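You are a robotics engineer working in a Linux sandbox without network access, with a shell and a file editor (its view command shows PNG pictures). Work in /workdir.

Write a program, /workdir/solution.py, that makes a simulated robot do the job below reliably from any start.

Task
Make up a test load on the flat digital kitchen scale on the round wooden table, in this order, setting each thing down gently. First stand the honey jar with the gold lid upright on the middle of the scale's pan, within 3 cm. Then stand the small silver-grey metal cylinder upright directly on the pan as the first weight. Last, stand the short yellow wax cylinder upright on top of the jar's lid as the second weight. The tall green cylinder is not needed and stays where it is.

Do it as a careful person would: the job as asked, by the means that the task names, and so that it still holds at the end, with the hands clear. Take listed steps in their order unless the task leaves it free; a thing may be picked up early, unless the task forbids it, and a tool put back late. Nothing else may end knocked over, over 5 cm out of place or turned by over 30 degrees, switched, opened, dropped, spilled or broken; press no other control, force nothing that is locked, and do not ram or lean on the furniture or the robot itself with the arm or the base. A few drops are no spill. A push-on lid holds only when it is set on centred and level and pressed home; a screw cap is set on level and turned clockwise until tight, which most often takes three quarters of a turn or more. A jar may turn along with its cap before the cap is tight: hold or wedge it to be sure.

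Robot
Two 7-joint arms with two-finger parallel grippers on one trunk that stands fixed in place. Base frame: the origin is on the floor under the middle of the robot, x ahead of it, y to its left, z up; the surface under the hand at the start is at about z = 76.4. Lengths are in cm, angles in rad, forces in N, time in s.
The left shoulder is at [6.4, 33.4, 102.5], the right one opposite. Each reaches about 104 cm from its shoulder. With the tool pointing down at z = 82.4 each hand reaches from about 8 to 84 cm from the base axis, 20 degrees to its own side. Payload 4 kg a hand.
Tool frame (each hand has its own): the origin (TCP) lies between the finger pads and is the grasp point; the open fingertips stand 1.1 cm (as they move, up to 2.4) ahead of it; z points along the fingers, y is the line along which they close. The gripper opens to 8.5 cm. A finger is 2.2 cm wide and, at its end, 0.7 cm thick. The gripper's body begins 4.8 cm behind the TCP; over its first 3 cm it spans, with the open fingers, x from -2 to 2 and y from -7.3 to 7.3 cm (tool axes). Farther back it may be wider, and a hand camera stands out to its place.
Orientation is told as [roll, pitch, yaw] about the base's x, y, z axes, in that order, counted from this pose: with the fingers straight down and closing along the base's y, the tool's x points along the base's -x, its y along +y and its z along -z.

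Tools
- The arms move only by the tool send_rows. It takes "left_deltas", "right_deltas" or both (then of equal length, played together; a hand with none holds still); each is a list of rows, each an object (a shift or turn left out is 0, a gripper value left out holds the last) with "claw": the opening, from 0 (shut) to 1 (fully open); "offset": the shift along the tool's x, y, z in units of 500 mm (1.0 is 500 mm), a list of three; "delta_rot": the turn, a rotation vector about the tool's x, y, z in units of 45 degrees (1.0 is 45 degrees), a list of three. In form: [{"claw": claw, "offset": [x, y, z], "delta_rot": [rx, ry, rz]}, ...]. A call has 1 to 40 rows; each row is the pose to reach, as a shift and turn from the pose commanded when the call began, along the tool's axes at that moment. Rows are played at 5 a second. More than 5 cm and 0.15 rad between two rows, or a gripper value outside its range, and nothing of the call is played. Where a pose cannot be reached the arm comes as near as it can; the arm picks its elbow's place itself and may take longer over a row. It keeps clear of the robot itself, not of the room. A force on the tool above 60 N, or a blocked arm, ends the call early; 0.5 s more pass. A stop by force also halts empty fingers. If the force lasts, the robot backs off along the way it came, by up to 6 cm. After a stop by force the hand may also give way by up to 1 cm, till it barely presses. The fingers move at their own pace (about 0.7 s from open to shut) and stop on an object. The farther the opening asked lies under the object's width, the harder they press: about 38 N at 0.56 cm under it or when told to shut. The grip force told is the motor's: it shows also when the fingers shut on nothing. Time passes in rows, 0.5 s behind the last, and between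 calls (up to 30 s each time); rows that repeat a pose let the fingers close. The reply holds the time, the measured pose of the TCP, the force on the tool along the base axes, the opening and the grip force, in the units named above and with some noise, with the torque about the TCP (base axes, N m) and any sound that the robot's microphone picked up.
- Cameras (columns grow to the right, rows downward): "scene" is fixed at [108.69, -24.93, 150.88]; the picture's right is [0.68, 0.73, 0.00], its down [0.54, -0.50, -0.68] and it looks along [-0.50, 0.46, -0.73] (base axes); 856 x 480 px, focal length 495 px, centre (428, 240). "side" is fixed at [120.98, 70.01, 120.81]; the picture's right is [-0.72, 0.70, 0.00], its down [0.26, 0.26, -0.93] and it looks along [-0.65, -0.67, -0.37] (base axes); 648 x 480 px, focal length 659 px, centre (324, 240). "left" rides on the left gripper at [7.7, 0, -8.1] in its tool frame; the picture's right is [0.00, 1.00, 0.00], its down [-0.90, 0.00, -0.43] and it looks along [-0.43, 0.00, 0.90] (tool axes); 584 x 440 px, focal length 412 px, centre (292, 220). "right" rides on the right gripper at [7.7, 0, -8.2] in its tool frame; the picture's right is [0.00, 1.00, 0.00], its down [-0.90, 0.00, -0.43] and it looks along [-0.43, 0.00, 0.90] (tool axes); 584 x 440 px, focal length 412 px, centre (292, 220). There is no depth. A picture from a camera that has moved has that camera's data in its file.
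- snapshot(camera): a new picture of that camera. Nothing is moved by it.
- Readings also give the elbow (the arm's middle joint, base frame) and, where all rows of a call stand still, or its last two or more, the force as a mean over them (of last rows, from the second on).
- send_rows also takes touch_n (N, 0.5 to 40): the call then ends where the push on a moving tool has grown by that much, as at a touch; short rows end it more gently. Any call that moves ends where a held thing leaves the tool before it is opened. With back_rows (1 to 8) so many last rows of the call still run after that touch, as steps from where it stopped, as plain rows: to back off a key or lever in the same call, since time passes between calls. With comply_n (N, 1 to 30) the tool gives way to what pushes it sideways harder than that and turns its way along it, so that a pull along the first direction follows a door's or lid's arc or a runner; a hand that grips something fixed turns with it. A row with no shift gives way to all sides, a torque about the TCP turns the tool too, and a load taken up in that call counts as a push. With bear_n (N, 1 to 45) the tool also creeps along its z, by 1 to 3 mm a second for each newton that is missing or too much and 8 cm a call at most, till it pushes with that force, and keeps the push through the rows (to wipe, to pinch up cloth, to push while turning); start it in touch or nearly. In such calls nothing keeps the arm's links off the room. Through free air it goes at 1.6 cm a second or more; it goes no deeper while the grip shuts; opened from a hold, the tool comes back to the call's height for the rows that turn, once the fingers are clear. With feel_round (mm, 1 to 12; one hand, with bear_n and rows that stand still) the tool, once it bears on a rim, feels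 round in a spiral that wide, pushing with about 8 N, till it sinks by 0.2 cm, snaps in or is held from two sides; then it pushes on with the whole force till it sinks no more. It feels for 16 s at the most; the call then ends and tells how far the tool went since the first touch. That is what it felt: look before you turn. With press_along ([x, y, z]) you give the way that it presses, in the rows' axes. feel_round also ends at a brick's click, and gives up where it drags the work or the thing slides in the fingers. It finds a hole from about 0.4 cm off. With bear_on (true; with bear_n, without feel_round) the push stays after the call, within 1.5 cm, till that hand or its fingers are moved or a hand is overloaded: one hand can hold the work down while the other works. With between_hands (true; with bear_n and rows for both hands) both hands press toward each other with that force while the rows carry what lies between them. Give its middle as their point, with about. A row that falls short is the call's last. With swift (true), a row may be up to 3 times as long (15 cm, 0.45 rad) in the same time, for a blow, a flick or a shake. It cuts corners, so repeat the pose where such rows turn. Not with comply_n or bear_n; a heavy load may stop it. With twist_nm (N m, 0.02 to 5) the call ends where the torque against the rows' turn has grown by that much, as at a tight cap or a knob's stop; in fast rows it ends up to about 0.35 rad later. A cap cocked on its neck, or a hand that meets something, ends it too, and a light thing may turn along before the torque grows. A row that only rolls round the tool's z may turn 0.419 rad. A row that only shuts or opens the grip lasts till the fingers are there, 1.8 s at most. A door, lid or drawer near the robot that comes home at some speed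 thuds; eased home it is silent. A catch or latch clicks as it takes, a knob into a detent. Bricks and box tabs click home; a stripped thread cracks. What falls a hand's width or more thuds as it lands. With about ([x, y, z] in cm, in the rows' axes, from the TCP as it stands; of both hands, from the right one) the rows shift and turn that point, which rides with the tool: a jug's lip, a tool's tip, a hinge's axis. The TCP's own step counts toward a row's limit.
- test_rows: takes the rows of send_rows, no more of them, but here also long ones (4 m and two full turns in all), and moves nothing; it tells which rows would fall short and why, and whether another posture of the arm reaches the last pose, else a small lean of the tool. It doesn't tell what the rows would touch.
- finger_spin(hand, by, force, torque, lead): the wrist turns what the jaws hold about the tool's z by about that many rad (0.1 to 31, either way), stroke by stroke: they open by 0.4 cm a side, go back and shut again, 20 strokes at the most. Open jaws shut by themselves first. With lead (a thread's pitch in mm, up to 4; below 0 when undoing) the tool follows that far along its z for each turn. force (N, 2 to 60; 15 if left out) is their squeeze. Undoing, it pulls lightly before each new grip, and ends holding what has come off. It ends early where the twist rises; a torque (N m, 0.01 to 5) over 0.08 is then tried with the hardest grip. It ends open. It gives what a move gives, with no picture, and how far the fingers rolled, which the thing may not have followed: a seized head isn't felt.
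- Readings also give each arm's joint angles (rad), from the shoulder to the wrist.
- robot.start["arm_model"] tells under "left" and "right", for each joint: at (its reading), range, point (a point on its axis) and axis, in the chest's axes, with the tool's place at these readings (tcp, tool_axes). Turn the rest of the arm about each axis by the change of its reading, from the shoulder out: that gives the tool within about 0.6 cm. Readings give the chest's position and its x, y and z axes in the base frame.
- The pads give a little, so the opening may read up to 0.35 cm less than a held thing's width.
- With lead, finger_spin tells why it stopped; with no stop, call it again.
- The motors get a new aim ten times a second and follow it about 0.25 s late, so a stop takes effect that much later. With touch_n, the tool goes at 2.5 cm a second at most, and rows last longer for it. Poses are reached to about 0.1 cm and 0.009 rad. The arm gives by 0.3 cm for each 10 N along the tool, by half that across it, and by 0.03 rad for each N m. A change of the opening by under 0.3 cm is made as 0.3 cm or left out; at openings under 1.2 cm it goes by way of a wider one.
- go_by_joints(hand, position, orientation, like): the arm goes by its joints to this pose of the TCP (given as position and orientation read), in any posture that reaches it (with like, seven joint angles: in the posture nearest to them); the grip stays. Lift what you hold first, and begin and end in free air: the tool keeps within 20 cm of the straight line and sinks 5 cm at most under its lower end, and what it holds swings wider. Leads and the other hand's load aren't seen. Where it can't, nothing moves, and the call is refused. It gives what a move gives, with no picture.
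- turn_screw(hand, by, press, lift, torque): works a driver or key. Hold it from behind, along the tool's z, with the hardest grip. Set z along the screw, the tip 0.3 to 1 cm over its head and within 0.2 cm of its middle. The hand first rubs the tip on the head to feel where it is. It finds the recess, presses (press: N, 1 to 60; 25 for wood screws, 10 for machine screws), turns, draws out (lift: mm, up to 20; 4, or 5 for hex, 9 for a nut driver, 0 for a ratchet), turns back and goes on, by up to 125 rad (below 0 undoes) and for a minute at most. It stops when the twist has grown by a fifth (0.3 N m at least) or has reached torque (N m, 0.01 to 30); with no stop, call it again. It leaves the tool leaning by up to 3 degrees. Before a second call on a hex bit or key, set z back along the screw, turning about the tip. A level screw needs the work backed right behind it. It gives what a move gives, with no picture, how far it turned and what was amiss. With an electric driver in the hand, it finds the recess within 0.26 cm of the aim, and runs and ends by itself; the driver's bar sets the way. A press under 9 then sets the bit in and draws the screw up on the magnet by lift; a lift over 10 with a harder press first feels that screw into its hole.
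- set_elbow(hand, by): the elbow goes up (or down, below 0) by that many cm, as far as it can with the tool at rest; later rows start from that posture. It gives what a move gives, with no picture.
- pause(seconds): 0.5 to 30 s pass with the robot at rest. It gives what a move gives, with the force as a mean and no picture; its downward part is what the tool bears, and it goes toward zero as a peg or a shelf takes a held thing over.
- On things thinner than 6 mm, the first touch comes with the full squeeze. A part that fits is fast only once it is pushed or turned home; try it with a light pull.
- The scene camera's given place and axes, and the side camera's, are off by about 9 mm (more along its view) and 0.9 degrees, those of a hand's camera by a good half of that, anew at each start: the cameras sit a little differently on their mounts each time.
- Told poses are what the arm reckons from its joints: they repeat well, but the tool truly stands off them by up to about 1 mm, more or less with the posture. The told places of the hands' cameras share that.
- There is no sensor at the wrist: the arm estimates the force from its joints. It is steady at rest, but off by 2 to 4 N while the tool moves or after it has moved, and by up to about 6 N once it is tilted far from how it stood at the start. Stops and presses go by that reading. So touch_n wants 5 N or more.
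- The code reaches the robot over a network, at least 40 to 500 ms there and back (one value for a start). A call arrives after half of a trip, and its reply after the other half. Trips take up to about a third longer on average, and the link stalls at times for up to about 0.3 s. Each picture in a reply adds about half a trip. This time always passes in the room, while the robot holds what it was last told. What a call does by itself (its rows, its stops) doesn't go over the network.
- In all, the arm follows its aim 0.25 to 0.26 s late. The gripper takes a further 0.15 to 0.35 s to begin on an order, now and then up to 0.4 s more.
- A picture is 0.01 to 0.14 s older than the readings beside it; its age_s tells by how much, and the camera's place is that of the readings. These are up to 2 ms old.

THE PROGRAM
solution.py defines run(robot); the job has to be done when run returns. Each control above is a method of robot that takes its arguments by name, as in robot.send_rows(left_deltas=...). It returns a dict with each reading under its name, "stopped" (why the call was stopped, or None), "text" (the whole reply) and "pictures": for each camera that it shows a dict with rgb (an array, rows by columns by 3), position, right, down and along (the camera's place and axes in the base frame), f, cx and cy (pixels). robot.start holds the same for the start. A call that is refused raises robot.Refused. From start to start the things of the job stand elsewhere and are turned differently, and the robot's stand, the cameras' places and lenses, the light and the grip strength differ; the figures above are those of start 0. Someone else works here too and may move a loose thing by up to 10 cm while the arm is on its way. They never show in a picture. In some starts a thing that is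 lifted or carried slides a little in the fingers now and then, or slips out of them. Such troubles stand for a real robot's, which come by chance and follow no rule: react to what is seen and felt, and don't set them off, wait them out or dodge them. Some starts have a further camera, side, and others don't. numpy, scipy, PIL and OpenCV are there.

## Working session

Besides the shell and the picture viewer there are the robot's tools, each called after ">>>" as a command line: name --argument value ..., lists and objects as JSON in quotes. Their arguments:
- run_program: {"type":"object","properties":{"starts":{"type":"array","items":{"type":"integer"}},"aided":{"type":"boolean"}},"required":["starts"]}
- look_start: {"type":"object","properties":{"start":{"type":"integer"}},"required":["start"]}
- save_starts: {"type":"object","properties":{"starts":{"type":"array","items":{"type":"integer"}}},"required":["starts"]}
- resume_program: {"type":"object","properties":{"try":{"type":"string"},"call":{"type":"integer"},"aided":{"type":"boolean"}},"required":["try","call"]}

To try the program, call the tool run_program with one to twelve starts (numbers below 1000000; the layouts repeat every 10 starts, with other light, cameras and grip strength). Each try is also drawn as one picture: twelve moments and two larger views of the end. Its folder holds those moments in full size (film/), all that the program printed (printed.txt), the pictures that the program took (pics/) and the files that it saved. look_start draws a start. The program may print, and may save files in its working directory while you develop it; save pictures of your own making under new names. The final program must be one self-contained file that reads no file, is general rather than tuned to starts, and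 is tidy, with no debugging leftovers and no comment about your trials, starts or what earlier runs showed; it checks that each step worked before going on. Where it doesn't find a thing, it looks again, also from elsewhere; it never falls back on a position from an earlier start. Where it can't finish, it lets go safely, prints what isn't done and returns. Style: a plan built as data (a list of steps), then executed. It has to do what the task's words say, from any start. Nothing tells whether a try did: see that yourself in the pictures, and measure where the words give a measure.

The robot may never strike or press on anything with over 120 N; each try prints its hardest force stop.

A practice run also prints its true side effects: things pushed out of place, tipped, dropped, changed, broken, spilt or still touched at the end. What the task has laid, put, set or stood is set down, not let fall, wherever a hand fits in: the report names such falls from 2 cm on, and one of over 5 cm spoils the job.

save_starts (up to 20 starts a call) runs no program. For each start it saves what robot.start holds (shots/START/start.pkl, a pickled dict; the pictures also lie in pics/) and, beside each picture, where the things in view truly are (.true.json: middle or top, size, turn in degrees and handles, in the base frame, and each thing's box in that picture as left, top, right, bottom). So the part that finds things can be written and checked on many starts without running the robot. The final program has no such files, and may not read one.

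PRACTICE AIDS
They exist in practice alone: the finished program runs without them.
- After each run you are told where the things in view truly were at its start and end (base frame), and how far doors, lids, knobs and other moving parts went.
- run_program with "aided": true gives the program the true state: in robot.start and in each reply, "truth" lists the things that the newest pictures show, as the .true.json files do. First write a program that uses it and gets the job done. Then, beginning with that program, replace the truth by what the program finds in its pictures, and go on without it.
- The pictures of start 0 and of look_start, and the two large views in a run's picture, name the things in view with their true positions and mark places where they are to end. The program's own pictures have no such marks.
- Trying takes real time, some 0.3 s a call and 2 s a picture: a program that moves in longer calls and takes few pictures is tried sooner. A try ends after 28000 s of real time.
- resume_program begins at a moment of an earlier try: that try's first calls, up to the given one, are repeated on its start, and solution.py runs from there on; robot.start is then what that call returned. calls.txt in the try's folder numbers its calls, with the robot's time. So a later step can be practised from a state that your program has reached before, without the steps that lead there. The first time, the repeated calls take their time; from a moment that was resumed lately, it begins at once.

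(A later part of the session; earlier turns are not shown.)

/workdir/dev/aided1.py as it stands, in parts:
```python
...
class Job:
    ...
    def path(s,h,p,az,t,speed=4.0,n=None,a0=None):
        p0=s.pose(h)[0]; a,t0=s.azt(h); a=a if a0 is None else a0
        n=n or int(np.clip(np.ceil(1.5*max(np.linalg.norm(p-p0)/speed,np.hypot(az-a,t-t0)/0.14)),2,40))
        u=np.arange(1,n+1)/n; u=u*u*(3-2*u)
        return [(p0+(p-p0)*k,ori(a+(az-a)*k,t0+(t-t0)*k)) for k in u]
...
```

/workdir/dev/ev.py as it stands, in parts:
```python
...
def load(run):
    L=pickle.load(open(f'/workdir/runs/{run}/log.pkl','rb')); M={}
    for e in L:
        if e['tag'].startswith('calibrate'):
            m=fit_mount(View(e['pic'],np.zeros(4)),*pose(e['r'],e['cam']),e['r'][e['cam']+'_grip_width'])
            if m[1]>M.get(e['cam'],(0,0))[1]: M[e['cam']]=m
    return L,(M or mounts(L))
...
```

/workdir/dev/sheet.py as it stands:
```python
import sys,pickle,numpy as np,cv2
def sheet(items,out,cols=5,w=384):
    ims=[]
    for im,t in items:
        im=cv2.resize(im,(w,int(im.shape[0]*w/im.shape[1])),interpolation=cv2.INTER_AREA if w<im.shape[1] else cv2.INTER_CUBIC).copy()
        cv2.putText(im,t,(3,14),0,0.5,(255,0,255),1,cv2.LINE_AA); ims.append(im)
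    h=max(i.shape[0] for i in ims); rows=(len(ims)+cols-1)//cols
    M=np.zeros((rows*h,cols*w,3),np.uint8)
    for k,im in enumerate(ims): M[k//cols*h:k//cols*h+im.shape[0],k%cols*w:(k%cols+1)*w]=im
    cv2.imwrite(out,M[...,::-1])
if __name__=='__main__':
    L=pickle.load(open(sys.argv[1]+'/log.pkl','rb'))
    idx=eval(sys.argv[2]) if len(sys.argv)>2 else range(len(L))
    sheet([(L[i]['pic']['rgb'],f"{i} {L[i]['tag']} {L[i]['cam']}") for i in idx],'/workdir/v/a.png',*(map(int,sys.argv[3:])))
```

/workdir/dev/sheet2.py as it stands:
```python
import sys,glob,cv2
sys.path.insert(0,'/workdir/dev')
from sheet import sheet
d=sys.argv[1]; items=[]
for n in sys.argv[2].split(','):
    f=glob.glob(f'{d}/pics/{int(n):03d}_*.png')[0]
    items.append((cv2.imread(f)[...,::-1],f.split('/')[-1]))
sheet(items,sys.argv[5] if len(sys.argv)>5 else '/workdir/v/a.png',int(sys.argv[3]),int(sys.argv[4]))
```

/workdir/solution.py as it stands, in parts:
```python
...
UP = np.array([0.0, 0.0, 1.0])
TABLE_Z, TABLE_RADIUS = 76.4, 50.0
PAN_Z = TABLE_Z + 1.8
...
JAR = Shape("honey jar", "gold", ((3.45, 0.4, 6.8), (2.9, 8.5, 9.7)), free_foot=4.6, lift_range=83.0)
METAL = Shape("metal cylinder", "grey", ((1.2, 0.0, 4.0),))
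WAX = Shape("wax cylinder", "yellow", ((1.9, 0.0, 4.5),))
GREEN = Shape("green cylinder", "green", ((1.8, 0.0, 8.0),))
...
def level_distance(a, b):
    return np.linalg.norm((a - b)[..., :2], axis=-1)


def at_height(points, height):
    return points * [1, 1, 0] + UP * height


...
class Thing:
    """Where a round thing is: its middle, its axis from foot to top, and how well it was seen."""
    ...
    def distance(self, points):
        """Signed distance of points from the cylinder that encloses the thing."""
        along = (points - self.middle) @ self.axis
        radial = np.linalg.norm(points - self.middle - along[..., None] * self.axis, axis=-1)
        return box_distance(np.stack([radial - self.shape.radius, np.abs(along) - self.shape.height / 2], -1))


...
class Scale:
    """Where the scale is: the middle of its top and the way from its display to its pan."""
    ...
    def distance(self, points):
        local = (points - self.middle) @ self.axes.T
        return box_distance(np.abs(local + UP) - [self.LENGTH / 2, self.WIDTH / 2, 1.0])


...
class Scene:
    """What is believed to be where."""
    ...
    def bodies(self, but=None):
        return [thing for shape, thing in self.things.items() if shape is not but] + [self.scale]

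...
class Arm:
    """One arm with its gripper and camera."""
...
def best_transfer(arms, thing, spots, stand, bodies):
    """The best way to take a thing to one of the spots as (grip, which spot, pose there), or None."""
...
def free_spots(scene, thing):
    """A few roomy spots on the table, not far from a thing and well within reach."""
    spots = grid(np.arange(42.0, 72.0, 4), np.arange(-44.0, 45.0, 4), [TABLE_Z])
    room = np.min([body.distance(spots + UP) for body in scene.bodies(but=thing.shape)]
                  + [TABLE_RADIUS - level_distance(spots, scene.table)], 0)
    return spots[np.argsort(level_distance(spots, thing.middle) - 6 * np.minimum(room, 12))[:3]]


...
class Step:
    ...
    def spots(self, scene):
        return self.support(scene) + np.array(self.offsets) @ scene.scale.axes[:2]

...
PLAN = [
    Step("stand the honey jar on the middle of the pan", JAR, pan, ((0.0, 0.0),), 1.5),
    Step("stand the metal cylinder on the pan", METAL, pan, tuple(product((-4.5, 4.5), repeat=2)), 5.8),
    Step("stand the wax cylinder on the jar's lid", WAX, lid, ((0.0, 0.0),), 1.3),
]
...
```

View /workdir/runs/022_start8618/film.png

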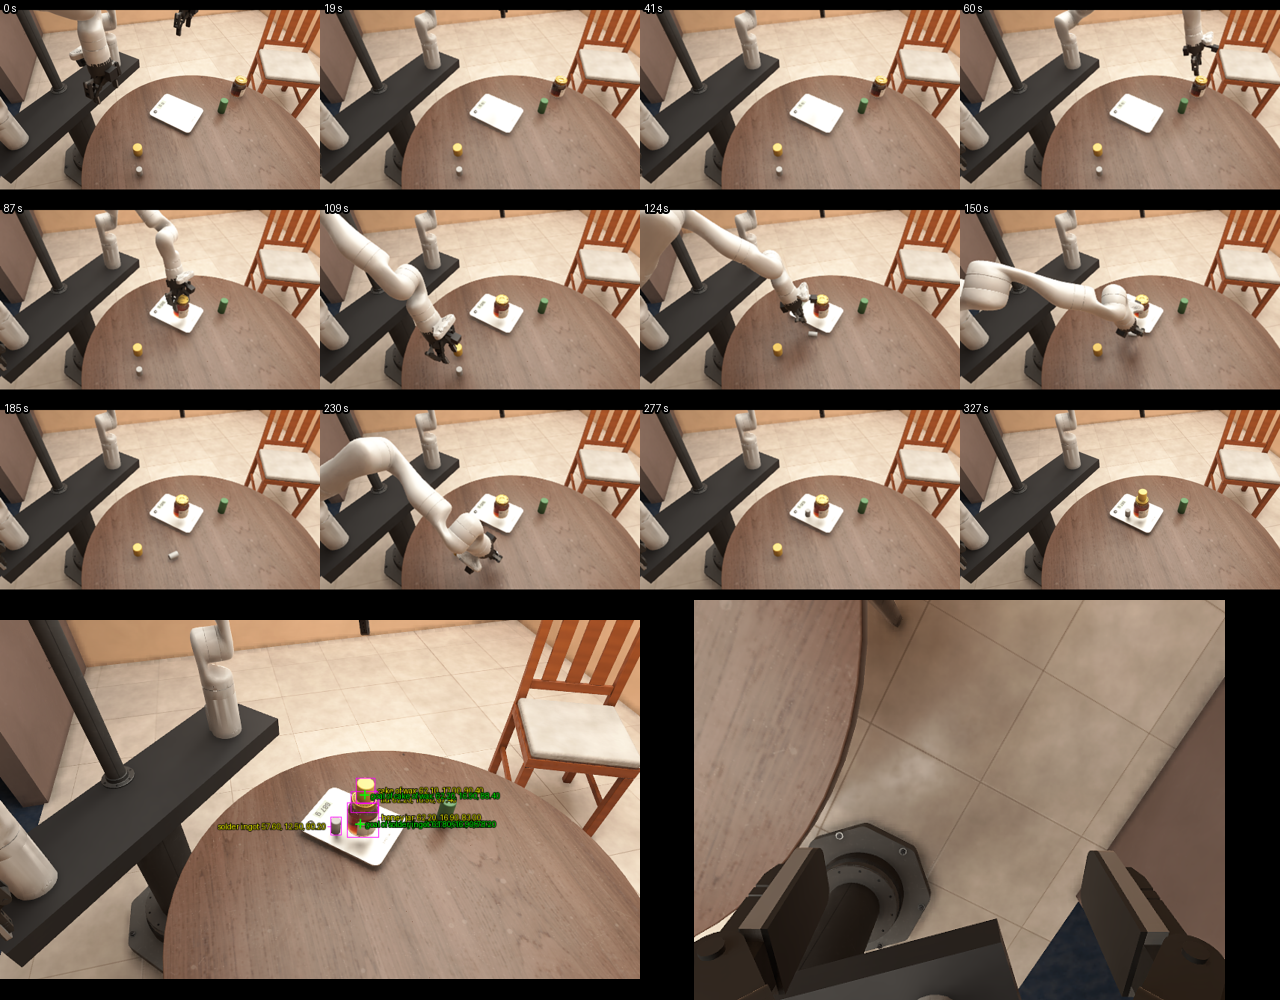

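```bash
cd /workdir; ls runs/022_start8618/pics | grep png | tr '\n' ' '; echo; ls runs/022_start7517/pics | grep png | tr '\n' ' '; echo; ls runs/022_start9719/pics | grep png | tr '\n' ' '
```

```text
000_left.png 000_right.png 000_scene.png 000_side.png 004_left.png 010_right.png 012_left.png 015_left.png 018_left.png 022_right.png 025_right.png 031_left.png 033_left.png 036_left.png 041_left.png 043_left.png 051_left.png 057_right.png 059_right.png 062_right.png 072_right.png 074_right.png 078_right.png 081_right.png 083_right.png 088_right.png 090_right.png 101_left.png 110_right.png 113_right.png 115_right.png 121_right.png 123_right.png 135_left.png 138_left.png 141_left.png 143_left.png 147_left.png 150_left.png 155_left.png 
000_left.png 000_right.png 000_scene.png 000_side.png 004_left.png 008_right.png 010_left.png 014_left.png 018_right.png 020_right.png 023_right.png 027_left.png 030_left.png 032_left.png 035_left.png 038_left.png 040_left.png 043_left.png 047_left.png 050_left.png 052_left.png 058_left.png 060_left.png 068_left.png 074_right.png 076_right.png 078_right.png 083_right.png 085_right.png 092_right.png 096_right.png 098_right.png 101_right.png 107_right.png 109_right.png 115_right.png 
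000_left.png 000_right.png 000_scene.png 000_side.png 004_left.png 008_right.png 011_left.png 014_left.png 016_left.png 021_right.png 024_right.png 030_left.png 032_left.png 035_left.png 040_left.png 043_left.png 054_left.png 060_right.png 062_right.png 065_right.png 070_right.png 072_right.png 081_right.png 087_left.png 089_left.png 092_left.png 097_left.png 099_left.png 107_left.png 
```

```bash
cd /workdir; cat > dev/t36.py <<'EOF'
import sys,pickle,types,numpy as np
sys.path.insert(0,'/workdir')
from solution import *
st=pickle.load(open('shots/0/start.pkl','rb'))
rob=types.SimpleNamespace(start=st)
arms=[Arm(rob,s) for s in('left','right')]
rng=np.random.default_rng(int(sys.argv[1])); fails=[]; N=int(sys.argv[2])
def T(sh,p): return Thing(sh,np.array([*p[:2],p[2]+sh.height/2]),UP)
for n in range(N):
    sc=Scene(); sc.missing={}
    pan_=np.array([rng.uniform(47,78),rng.uniform(-20,20),PAN_Z])
    sc.scale=Scale(pan_-[1.8,0,0],0.0); sc.table=np.array([80,0,TABLE_Z])
    sc.things[GREEN]=T(GREEN,[pan_[0]+16.2,pan_[1]+13,TABLE_Z])
    for sh,xr,yr in((JAR,(40,97),(-15,48)),(METAL,(40,88),(-42,5)),(WAX,(42,93),(-35,12))):
        while True:
            t=T(sh,[rng.uniform(*xr),rng.uniform(*yr),TABLE_Z])
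            if min(b.distance(at_height(t.middle,TABLE_Z+1)[None])[0] for b in sc.bodies())>sh.radius+2 and min(level_distance(t.middle,a.shoulder) for a in arms)<90: break
        sc.things[sh]=t
    for step in PLAN:
        t=sc.things[step.shape]; spots=step.spots(sc)
        c=best_transfer(arms,t,spots,True,sc.bodies(but=step.shape))
        if c is None:
            alt=[best_transfer(arms,t,free_spots(sc,t),s,sc.bodies(but=step.shape)) is not None for s in (True,False)]
            print(n,step.shape.name,t.middle.round(0),'pan',pan_.round(0),'aside',alt,{k.name[:3]:v.middle[:2].round(0).tolist() for k,v in sc.things.items() if k is not step.shape}); fails.append(n)
            sc.things[step.shape]=T(step.shape,spots[0])
        else: sc.things[step.shape]=T(step.shape,spots[c[1]])
print('fails',len(fails),'of',N)
EOF
(timeout 560 python3 dev/t36.py 1 200 > /tmp/a1 2>&1 &  timeout 560 python3 dev/t36.py 2 200 > /tmp/a2 2>&1; wait); cat /tmp/a1 /tmp/a2 | cut -c1-220
```

```text
(no output)
```

```bash
cd /workdir; export OMP_NUM_THREADS=1 OPENBLAS_NUM_THREADS=1; time (timeout 200 python3 -u dev/t36.py 1 10 2>&1 | cut -c1-220); uptime
```

```text
fails 0 of 10
 11:40:39 up  5:26,  0 users,  load average: 1.51, 1.65, 1.11
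real	0m27.705s
user	0m27.509s
sys	0m0.068s
```

```bash
cd /workdir; export OMP_NUM_THREADS=1 OPENBLAS_NUM_THREADS=1; (timeout 570 python3 -u dev/t36.py 3 160 > /tmp/a1 2>&1 &  timeout 570 python3 -u dev/t36.py 2 160 > /tmp/a2 2>&1; wait); cat /tmp/a1 /tmp/a2 | cut -c1-220
```

```text
150 wax cylinder [90. -4. 79.] pan [ 65. -19.  78.] aside [False, False] {'gre': [82.0, -6.0], 'hon': [65.0, -19.0], 'met': [61.0, -24.0]}
fails 1 of 160
111 wax cylinder [83. -1. 79.] pan [ 61. -14.  78.] aside [False, False] {'gre': [78.0, -1.0], 'hon': [61.0, -14.0], 'met': [57.0, -18.0]}
136 metal cylinder [79.  5. 78.] pan [58. -9. 78.] aside [False, False] {'gre': [74.0, 4.0], 'hon': [58.0, -9.0], 'wax': [83.0, 11.0]}
fails 2 of 160
```

>>> run_program --starts '[250124,361225,472326,583427,694528,705629,816730,927831,138932,249033,350134,461235]' --aided false

```text
start 250124: the program ran to its end; ended at 168 s after 76 calls; force stops 0; side effects: none; picture: runs/023_start250124/film.png
truly, at the start (base frame, cm): honey jar middle [41.7, -10.3, 81.2], turned -136.0 degrees; kitchen scale pan top [61.8, -17.6, 78.2], turned -90.0 degrees; solder ingot middle [74.8, -26.8, 78.4], turned -19.0 degrees; cake of wax middle [82.9, -20.4, 78.6], turned -154.0 degrees; lid middle [41.7, -10.3, 85.6], turned -136.0 degrees; kitchen scale tare button middle [51.4, -23.1, 78.3], slid to -0.0 (shut 0.0, open 0.2); kitchen scale middle [60.0, -17.6, 77.3], turned -90.0 degrees; bar of polishing compound middle [78.0, -4.6, 80.4], turned -90.0 degrees
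truly, at the end (base frame, cm): honey jar middle [61.9, -17.4, 83.0], turned -152.0 degrees; kitchen scale pan top [61.8, -17.6, 78.2], turned -90.0 degrees; solder ingot middle [57.2, -22.0, 80.2], turned 20.0 degrees; cake of wax middle [61.8, -17.4, 90.4], turned -147.0 degrees; lid middle [61.9, -17.4, 87.4], turned -152.0 degrees; kitchen scale tare button middle [51.4, -23.1, 78.3], slid to -0.0 (shut 0.0, open 0.2)
truly, parts that move: kitchen scale tare button slides from 0 (shut) to 2 (open) mm: -0 at the start, -0 to -0 on the way, -0 at the end
Step: stand the honey jar on the middle of the pan
Step: stand the metal cylinder on the pan
Step: stand the wax cylinder on the jar's lid

start 361225: the program ran to its end; ended at 180 s after 80 calls; force stops 0; side effects: none; picture: runs/023_start361225/film.png
truly, at the start (base frame, cm): honey jar middle [57.6, 22.2, 81.2], turned -21.0 degrees; kitchen scale pan top [62.2, 0.0, 78.2], turned -90.0 degrees; solder ingot middle [64.1, -25.5, 78.4], turned -7.0 degrees; cake of wax middle [66.7, -19.6, 78.6], turned 60.0 degrees; lid middle [57.6, 22.2, 85.6], turned -21.0 degrees; kitchen scale tare button middle [51.8, -5.5, 78.3], slid to -0.0 (shut 0.0, open 0.2); kitchen scale middle [60.4, 0.0, 77.3], turned -90.0 degrees
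truly, at the end (base frame, cm): honey jar middle [62.4, 0.3, 83.0], turned -27.0 degrees; kitchen scale pan top [62.2, 0.0, 78.2], turned -90.0 degrees; solder ingot middle [57.8, -4.3, 80.2], turned 34.0 degrees; cake of wax middle [62.4, 0.2, 90.4], turned 77.0 degrees; lid middle [62.4, 0.3, 87.4], turned -27.0 degrees
truly, parts that move: kitchen scale tare button slides from 0 (shut) to 2 (open) mm: -0 at the start, -0 to -0 on the way, -0 at the end
Step: stand the honey jar on the middle of the pan
Step: stand the metal cylinder on the pan
Trouble: the metal cylinder is not where it was
Step: stand the metal cylinder on the pan
Step: stand the wax cylinder on the jar's lid

start 472326: the program ran to its end; ended at 175 s after 73 calls; force stops 0; side effects: none; picture: runs/023_start472326/film.png
truly, at the start (base frame, cm): honey jar middle [68.2, 25.7, 81.2], turned 151.0 degrees; kitchen scale pan top [61.8, 8.8, 78.2], turned -90.0 degrees; solder ingot middle [57.2, -25.9, 78.4], turned -38.0 degrees; cake of wax middle [76.8, 7.1, 78.6], turned -11.0 degrees; lid middle [68.2, 25.7, 85.6], turned 151.0 degrees; kitchen scale middle [60.0, 8.8, 77.3], turned -90.0 degrees; kitchen scale tare button middle [51.4, 3.3, 78.3], slid to -0.0 (shut 0.0, open 0.2); bar of polishing compound middle [78.0, 21.8, 80.4], turned -90.0 degrees
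truly, at the end (base frame, cm): honey jar middle [61.7, 9.4, 83.0], turned 135.0 degrees; kitchen scale pan top [61.8, 8.8, 78.2], turned -90.0 degrees; solder ingot middle [57.0, 4.8, 80.2], turned -9.0 degrees; cake of wax middle [61.7, 9.6, 90.4], turned 10.0 degrees; lid middle [61.7, 9.4, 87.4], turned 135.0 degrees
truly, parts that move: kitchen scale tare button slides from 0 (shut) to 2 (open) mm: -0 at the start, -0 to -0 on the way, -0 at the end
Step: stand the honey jar on the middle of the pan
Step: stand the metal cylinder on the pan
Step: stand the wax cylinder on the jar's lid

start 583427: the program ran to its end; ended at 169 s after 73 calls; force stops 0; side effects: none; picture: runs/023_start583427/film.png
truly, at the start (base frame, cm): honey jar middle [57.7, 17.1, 81.2], turned 6.0 degrees; kitchen scale pan top [53.0, -5.0, 78.2], turned -90.0 degrees; solder ingot middle [45.9, -19.5, 78.4], turned 105.0 degrees; cake of wax middle [78.3, -18.3, 78.6], turned -1.0 degrees; lid middle [57.7, 17.1, 85.6], turned 6.0 degrees; kitchen scale tare button middle [42.6, -10.5, 78.3], slid to -0.0 (shut 0.0, open 0.2); kitchen scale middle [51.2, -5.0, 77.3], turned -90.0 degrees; bar of polishing compound middle [69.2, 8.0, 80.4], turned -90.0 degrees
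truly, at the end (base frame, cm): honey jar middle [53.2, -5.3, 83.0], turned -17.0 degrees; kitchen scale pan top [53.0, -5.0, 78.2], turned -90.0 degrees; solder ingot middle [48.4, -9.7, 80.2], turned 130.0 degrees; cake of wax middle [53.2, -5.3, 90.4], turned 18.0 degrees; lid middle [53.2, -5.3, 87.4], turned -17.0 degrees
truly, parts that move: kitchen scale tare button slides from 0 (shut) to 2 (open) mm: -0 at the start, -0 to -0 on the way, -0 at the end
Step: stand the honey jar on the middle of the pan
Step: stand the metal cylinder on the pan
Step: stand the wax cylinder on the jar's lid

start 694528: the program ran to its end; ended at 199 s after 87 calls; force stops 0; side effects: none; picture: runs/023_start694528/film.png
truly, at the start (base frame, cm): honey jar middle [80.4, 46.2, 81.2], turned 130.0 degrees; kitchen scale pan top [61.8, 16.9, 78.2], turned -90.0 degrees; solder ingot middle [62.4, -17.2, 78.4], turned -126.0 degrees; cake of wax middle [56.5, -10.1, 78.6], turned 131.0 degrees; lid middle [80.4, 46.2, 85.6], turned 130.0 degrees; kitchen scale tare button middle [51.4, 11.4, 78.3], slid to -0.0 (shut 0.0, open 0.2); kitchen scale middle [60.0, 16.9, 77.3], turned -90.0 degrees
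truly, at the end (base frame, cm): honey jar middle [61.6, 16.5, 83.0], turned 103.0 degrees; kitchen scale pan top [61.8, 16.9, 78.2], turned -90.0 degrees; solder ingot middle [57.1, 21.1, 80.2], turned -130.0 degrees; cake of wax middle [61.4, 16.5, 90.4], turned 136.0 degrees; lid middle [61.6, 16.5, 87.4], turned 103.0 degrees
truly, parts that move: kitchen scale tare button slides from 0 (shut) to 2 (open) mm: -0 at the start, -0 to -0 on the way, -0 at the end
Step: stand the honey jar on the middle of the pan
Step: stand the metal cylinder on the pan
Step: stand the wax cylinder on the jar's lid
Trouble: the wax cylinder is not where it was
Step: stand the wax cylinder on the jar's lid

start 705629: the program ran to its end; ended at 178 s after 77 calls; force stops 0; side effects: none; picture: runs/023_start705629/film.png
truly, at the start (base frame, cm): honey jar middle [53.6, 5.7, 81.2], turned 92.0 degrees; kitchen scale pan top [72.0, 0.0, 78.2], turned -90.0 degrees; solder ingot middle [42.9, -12.7, 78.4], turned -42.0 degrees; cake of wax middle [57.0, -16.7, 78.6], turned 60.0 degrees; lid middle [53.6, 5.7, 85.6], turned 92.0 degrees; kitchen scale tare button middle [61.6, -5.5, 78.3], slid to -0.0 (shut 0.0, open 0.2); kitchen scale middle [70.2, 0.0, 77.3], turned -90.0 degrees
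truly, at the end (base frame, cm): honey jar middle [72.4, -0.1, 83.0], turned 96.0 degrees; kitchen scale pan top [72.0, 0.0, 78.2], turned -90.0 degrees; solder ingot middle [67.6, 4.6, 80.2], turned -32.0 degrees; cake of wax middle [72.3, -0.2, 90.4], turned 77.0 degrees; lid middle [72.4, -0.1, 87.4], turned 96.0 degrees
truly, parts that move: kitchen scale tare button slides from 0 (shut) to 2 (open) mm: -0 at the start, -0 to -0 on the way, -0 at the end
Step: stand the honey jar on the middle of the pan
Step: stand the metal cylinder on the pan
Step: stand the wax cylinder on the jar's lid

start 816730: the program ran to its end; ended at 189 s after 78 calls; force stops 0; side effects: none; picture: runs/023_start816730/film.png
truly, at the start (base frame, cm): honey jar middle [86.6, 38.6, 81.2], turned 20.0 degrees; kitchen scale pan top [66.8, 14.9, 78.2], turned -90.0 degrees; solder ingot middle [75.5, -5.7, 78.4], turned 109.0 degrees; cake of wax middle [89.1, 0.2, 78.6], turned 48.0 degrees; lid middle [86.6, 38.6, 85.6], turned 20.0 degrees; kitchen scale tare button middle [56.4, 9.4, 78.3], slid to -0.0 (shut 0.0, open 0.2); kitchen scale middle [65.0, 14.9, 77.3], turned -90.0 degrees
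truly, at the end (base frame, cm): honey jar middle [66.9, 14.8, 83.0], turned -1.0 degrees; kitchen scale pan top [66.8, 14.9, 78.2], turned -90.0 degrees; solder ingot middle [62.2, 10.5, 80.2], turned 125.0 degrees; cake of wax middle [66.9, 14.8, 90.4], turned 49.0 degrees; lid middle [66.9, 14.8, 87.4], turned -1.0 degrees
truly, parts that move: kitchen scale tare button slides from 0 (shut) to 2 (open) mm: -0 at the start, -0 to -0 on the way, -0 at the end
Step: stand the honey jar on the middle of the pan
Step: stand the metal cylinder on the pan
Step: stand the wax cylinder on the jar's lid

start 927831: the program ran to its end; ended at 258 s after 102 calls; force stops 0; side effects: none; picture: runs/023_start927831/film.png
truly, at the start (base frame, cm): honey jar middle [60.0, 22.2, 81.2], turned 101.0 degrees; kitchen scale pan top [48.8, -5.0, 78.2], turned -90.0 degrees; solder ingot middle [50.1, -17.9, 78.4], turned 177.0 degrees; cake of wax middle [65.5, -9.3, 78.6], turned 94.0 degrees; lid middle [60.0, 22.2, 85.6], turned 101.0 degrees; bar of polishing compound middle [65.0, 8.0, 80.4], turned -90.0 degrees; kitchen scale tare button middle [38.4, -10.5, 78.3], slid to -0.0 (shut 0.0, open 0.2); kitchen scale middle [47.0, -5.0, 77.3], turned -90.0 degrees
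truly, at the end (base frame, cm): honey jar middle [49.2, -5.0, 83.0], turned 71.0 degrees; kitchen scale pan top [48.8, -5.0, 78.2], turned -90.0 degrees; solder ingot middle [44.4, -9.2, 80.2], turned -164.0 degrees; cake of wax middle [49.1, -5.0, 90.4], turned 106.0 degrees; lid middle [49.2, -5.0, 87.4], turned 71.0 degrees
truly, parts that move: kitchen scale tare button slides from 0 (shut) to 2 (open) mm: -0 at the start, -0 to -0 on the way, -0 at the end
Step: stand the honey jar on the middle of the pan
Step: stand the metal cylinder on the pan
Trouble: the metal cylinder is not where it was
Step: stand the metal cylinder on the pan
Trouble: the right arm stopped: stopped in row 9 (right hand): the held thing left the tool; the commanded pose is now the measured one
Step: stand the metal cylinder on the pan
Step: stand the wax cylinder on the jar's lid

start 138932: the program ran to its end; ended at 177 s after 67 calls; force stops 0; side effects: none; picture: runs/023_start138932/film.png
truly, at the start (base frame, cm): honey jar middle [64.3, 33.3, 81.2], turned -52.0 degrees; kitchen scale pan top [61.8, 9.5, 78.2], turned -90.0 degrees; solder ingot middle [63.2, -2.4, 78.4], turned -162.0 degrees; cake of wax middle [47.4, -7.2, 78.6], turned 34.0 degrees; lid middle [64.3, 33.3, 85.6], turned -52.0 degrees; kitchen scale tare button middle [51.4, 4.0, 78.3], slid to -0.0 (shut 0.0, open 0.2); kitchen scale middle [60.0, 9.5, 77.3], turned -90.0 degrees; bar of polishing compound middle [78.0, 22.5, 80.4], turned -90.0 degrees
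truly, at the end (base frame, cm): honey jar middle [61.9, 9.7, 83.0], turned -76.0 degrees; kitchen scale pan top [61.8, 9.5, 78.2], turned -90.0 degrees; solder ingot middle [57.2, 5.2, 80.2], turned 145.0 degrees; cake of wax middle [61.9, 9.7, 90.4], turned 67.0 degrees; lid middle [61.9, 9.7, 87.4], turned -76.0 degrees
truly, parts that move: kitchen scale tare button slides from 0 (shut) to 2 (open) mm: -0 at the start, -0 to -0 on the way, -0 at the end
Step: stand the honey jar on the middle of the pan
Step: stand the metal cylinder on the pan
Step: stand the wax cylinder on the jar's lid

start 249033: the program ran to its end; ended at 177 s after 73 calls; force stops 0; side effects: none; picture: runs/023_start249033/film.png
truly, at the start (base frame, cm): honey jar middle [94.1, 27.4, 81.2], turned -109.0 degrees; kitchen scale pan top [74.6, 0.0, 78.2], turned -90.0 degrees; solder ingot middle [72.4, -38.9, 78.4], turned 157.0 degrees; cake of wax middle [66.2, -27.5, 78.6], turned 106.0 degrees; lid middle [94.1, 27.4, 85.6], turned -109.0 degrees; kitchen scale tare button middle [64.2, -5.5, 78.3], slid to -0.0 (shut 0.0, open 0.2); kitchen scale middle [72.8, 0.0, 77.3], turned -90.0 degrees
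truly, at the end (base frame, cm): honey jar middle [74.2, 0.2, 83.0], turned -99.0 degrees; kitchen scale pan top [74.6, 0.0, 78.2], turned -90.0 degrees; solder ingot middle [69.8, -4.4, 80.2], turned -158.0 degrees; cake of wax middle [74.1, 0.4, 90.4], turned 127.0 degrees; lid middle [74.2, 0.2, 87.4], turned -99.0 degrees
truly, parts that move: kitchen scale tare button slides from 0 (shut) to 2 (open) mm: -0 at the start, -0 to -0 on the way, -0 at the end
Step: stand the honey jar on the middle of the pan
Step: stand the metal cylinder on the pan
Step: stand the wax cylinder on the jar's lid

start 350134: the program ran to its end; ended at 266 s after 109 calls; force stops 0; side effects: none; picture: runs/023_start350134/film.png
truly, at the start (base frame, cm): honey jar middle [41.7, -10.3, 81.2], turned -136.0 degrees; kitchen scale pan top [61.8, -17.6, 78.2], turned -90.0 degrees; solder ingot middle [74.8, -26.8, 78.4], turned -19.0 degrees; cake of wax middle [82.9, -20.4, 78.6], turned -154.0 degrees; lid middle [41.7, -10.3, 85.6], turned -136.0 degrees; kitchen scale tare button middle [51.4, -23.1, 78.3], slid to -0.0 (shut 0.0, open 0.2); kitchen scale middle [60.0, -17.6, 77.3], turned -90.0 degrees; bar of polishing compound middle [78.0, -4.6, 80.4], turned -90.0 degrees
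truly, at the end (base frame, cm): honey jar middle [62.1, -17.6, 83.0], turned -149.0 degrees; kitchen scale pan top [61.8, -17.6, 78.2], turned -90.0 degrees; solder ingot middle [57.4, -22.2, 80.2], turned 20.0 degrees; cake of wax middle [62.2, -17.6, 90.4], turned -151.0 degrees; lid middle [62.1, -17.6, 87.4], turned -149.0 degrees; kitchen scale tare button middle [51.4, -23.1, 78.3], slid to -0.0 (shut 0.0, open 0.2)
truly, parts that move: kitchen scale tare button slides from 0 (shut) to 2 (open) mm: -0 at the start, -0 to -0 on the way, -0 at the end
Step: stand the honey jar on the middle of the pan
Step: stand the metal cylinder on the pan
Trouble: the metal cylinder is not where it was
Step: stand the metal cylinder on the pan
Step: stand the wax cylinder on the jar's lid

start 461235: the program ran to its end; ended at 173 s after 72 calls; force stops 0; side effects: none; picture: runs/023_start461235/film.png
truly, at the start (base frame, cm): honey jar middle [57.6, 22.2, 81.2], turned -21.0 degrees; kitchen scale pan top [62.2, 0.0, 78.2], turned -90.0 degrees; solder ingot middle [64.1, -25.5, 78.4], turned -7.0 degrees; cake of wax middle [66.7, -19.6, 78.6], turned 60.0 degrees; lid middle [57.6, 22.2, 85.6], turned -21.0 degrees; kitchen scale tare button middle [51.8, -5.5, 78.3], slid to -0.0 (shut 0.0, open 0.2); kitchen scale middle [60.4, 0.0, 77.3], turned -90.0 degrees; bar of polishing compound middle [78.4, 13.0, 80.4], turned -90.0 degrees
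truly, at the end (base frame, cm): honey jar middle [62.4, -0.3, 83.0], turned -16.0 degrees; kitchen scale pan top [62.2, 0.0, 78.2], turned -90.0 degrees; solder ingot middle [57.6, -4.6, 80.2], turned -3.0 degrees; cake of wax middle [62.5, -0.4, 90.4], turned 77.0 degrees; lid middle [62.4, -0.3, 87.4], turned -16.0 degrees
truly, parts that move: kitchen scale tare button slides from 0 (shut) to 2 (open) mm: -0 at the start, -0 to -0 on the way, -0 at the end
Step: stand the honey jar on the middle of the pan
Step: stand the metal cylinder on the pan
Step: stand the wax cylinder on the jar's lid
```

```bash
cd /workdir; echo slips:; grep -c "left the tool\|slipped out" runs/02[123]_*/printed.txt | grep -v ":0"; echo moved:; grep -l "not where it was" runs/02[123]_*/printed.txt | wc -l; echo other:; grep -h "Trouble\|Not " runs/02[123]_*/printed.txt | grep -v "left the tool\|not where"; for d in runs/02[123]_*; do cmp -s $d/solution.py solution.py || echo differs $d; done; grep -n "open(\|pickle\|truth\|import " solution.py; python3 dev/sheet2.py runs/023_start350134 $(ls runs/023_start350134/pics | grep png | grep -v ^000 | cut -c1-3 | sed -n 11,30p | paste -sd,) 5 280 v/a.png; python3 dev/sheet2.py runs/023_start927831 $(ls runs/023_start927831/pics | grep png | grep -v ^000 | cut -c1-3 | sed -n 12,26p | paste -sd,) 5 280 v/b.png
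```

```text
slips:
runs/021_start101/printed.txt:1
runs/021_start102/printed.txt:1
runs/021_start104/printed.txt:1
runs/021_start105/printed.txt:1
runs/021_start111/printed.txt:3
runs/022_start8618/printed.txt:1
runs/023_start927831/printed.txt:1
moved:
10
other:
Trouble: the left arm fell short
8:from contextlib import suppress
9:from copy import copy
10:from dataclasses import dataclass, replace
11:from functools import cached_property, lru_cache
12:from itertools import product
13:from typing import Callable
15:import cv2
16:import numpy as np
17:from scipy.spatial.transform import Rotation
```

View /workdir/v/a.png

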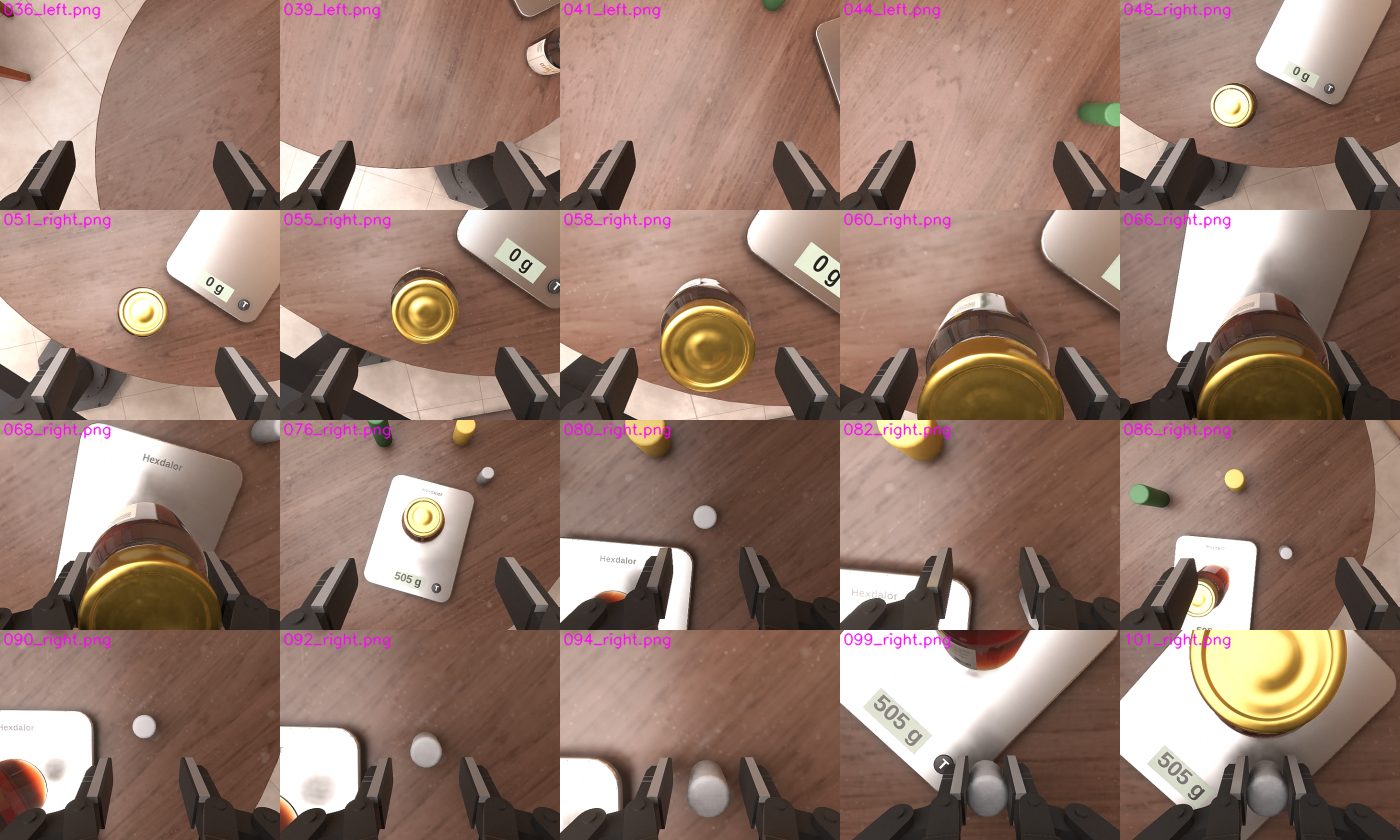

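View /workdir/v/b.png

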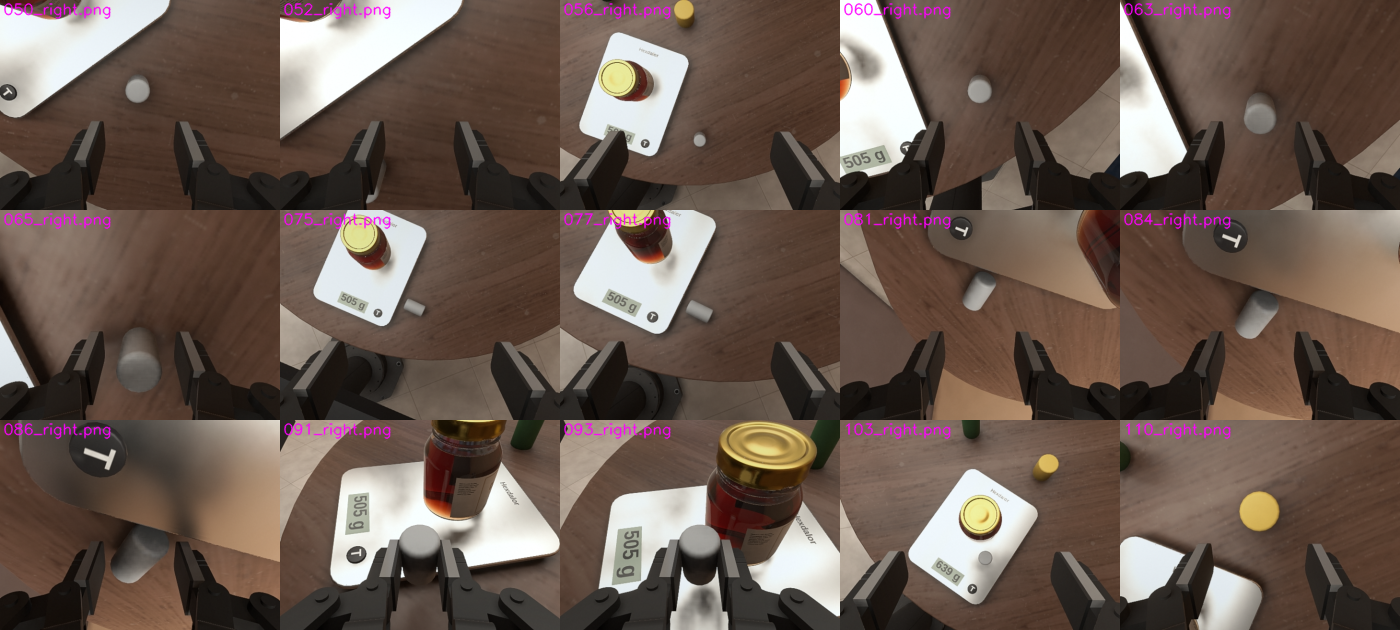

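```bash
cd /workdir; python3 - <<'EOF'
import sys,glob,cv2,re
sys.path.insert(0,'dev')
from sheet import sheet
items=[]
for s,rng in ((102,(8,14)),(104,(20,26)),(105,(14,20))):
    fs=[f for f in sorted(glob.glob(f'runs/021_start{s}/pics/*.png')) if '/000_' not in f]
    for f in fs[rng[0]:rng[1]]: items.append((cv2.imread(f)[...,::-1],f"{s} {f.split('/')[-1]}"))
sheet(items,'v/a.png',6,235)
EOF
```

```text
(no output)
```

View /workdir/v/a.png

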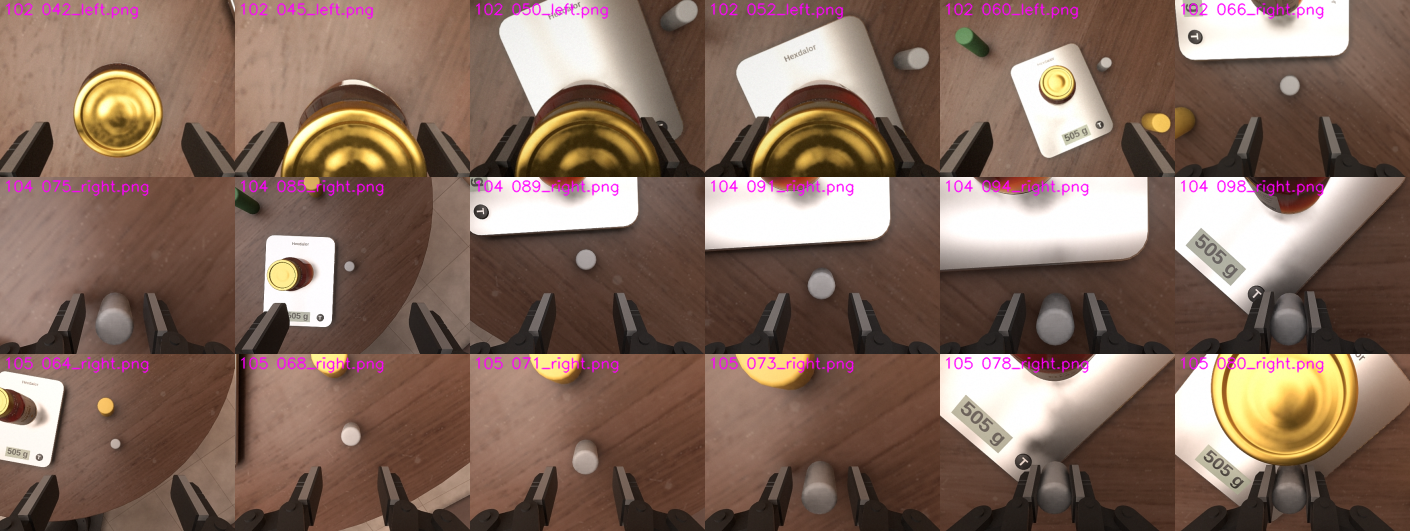

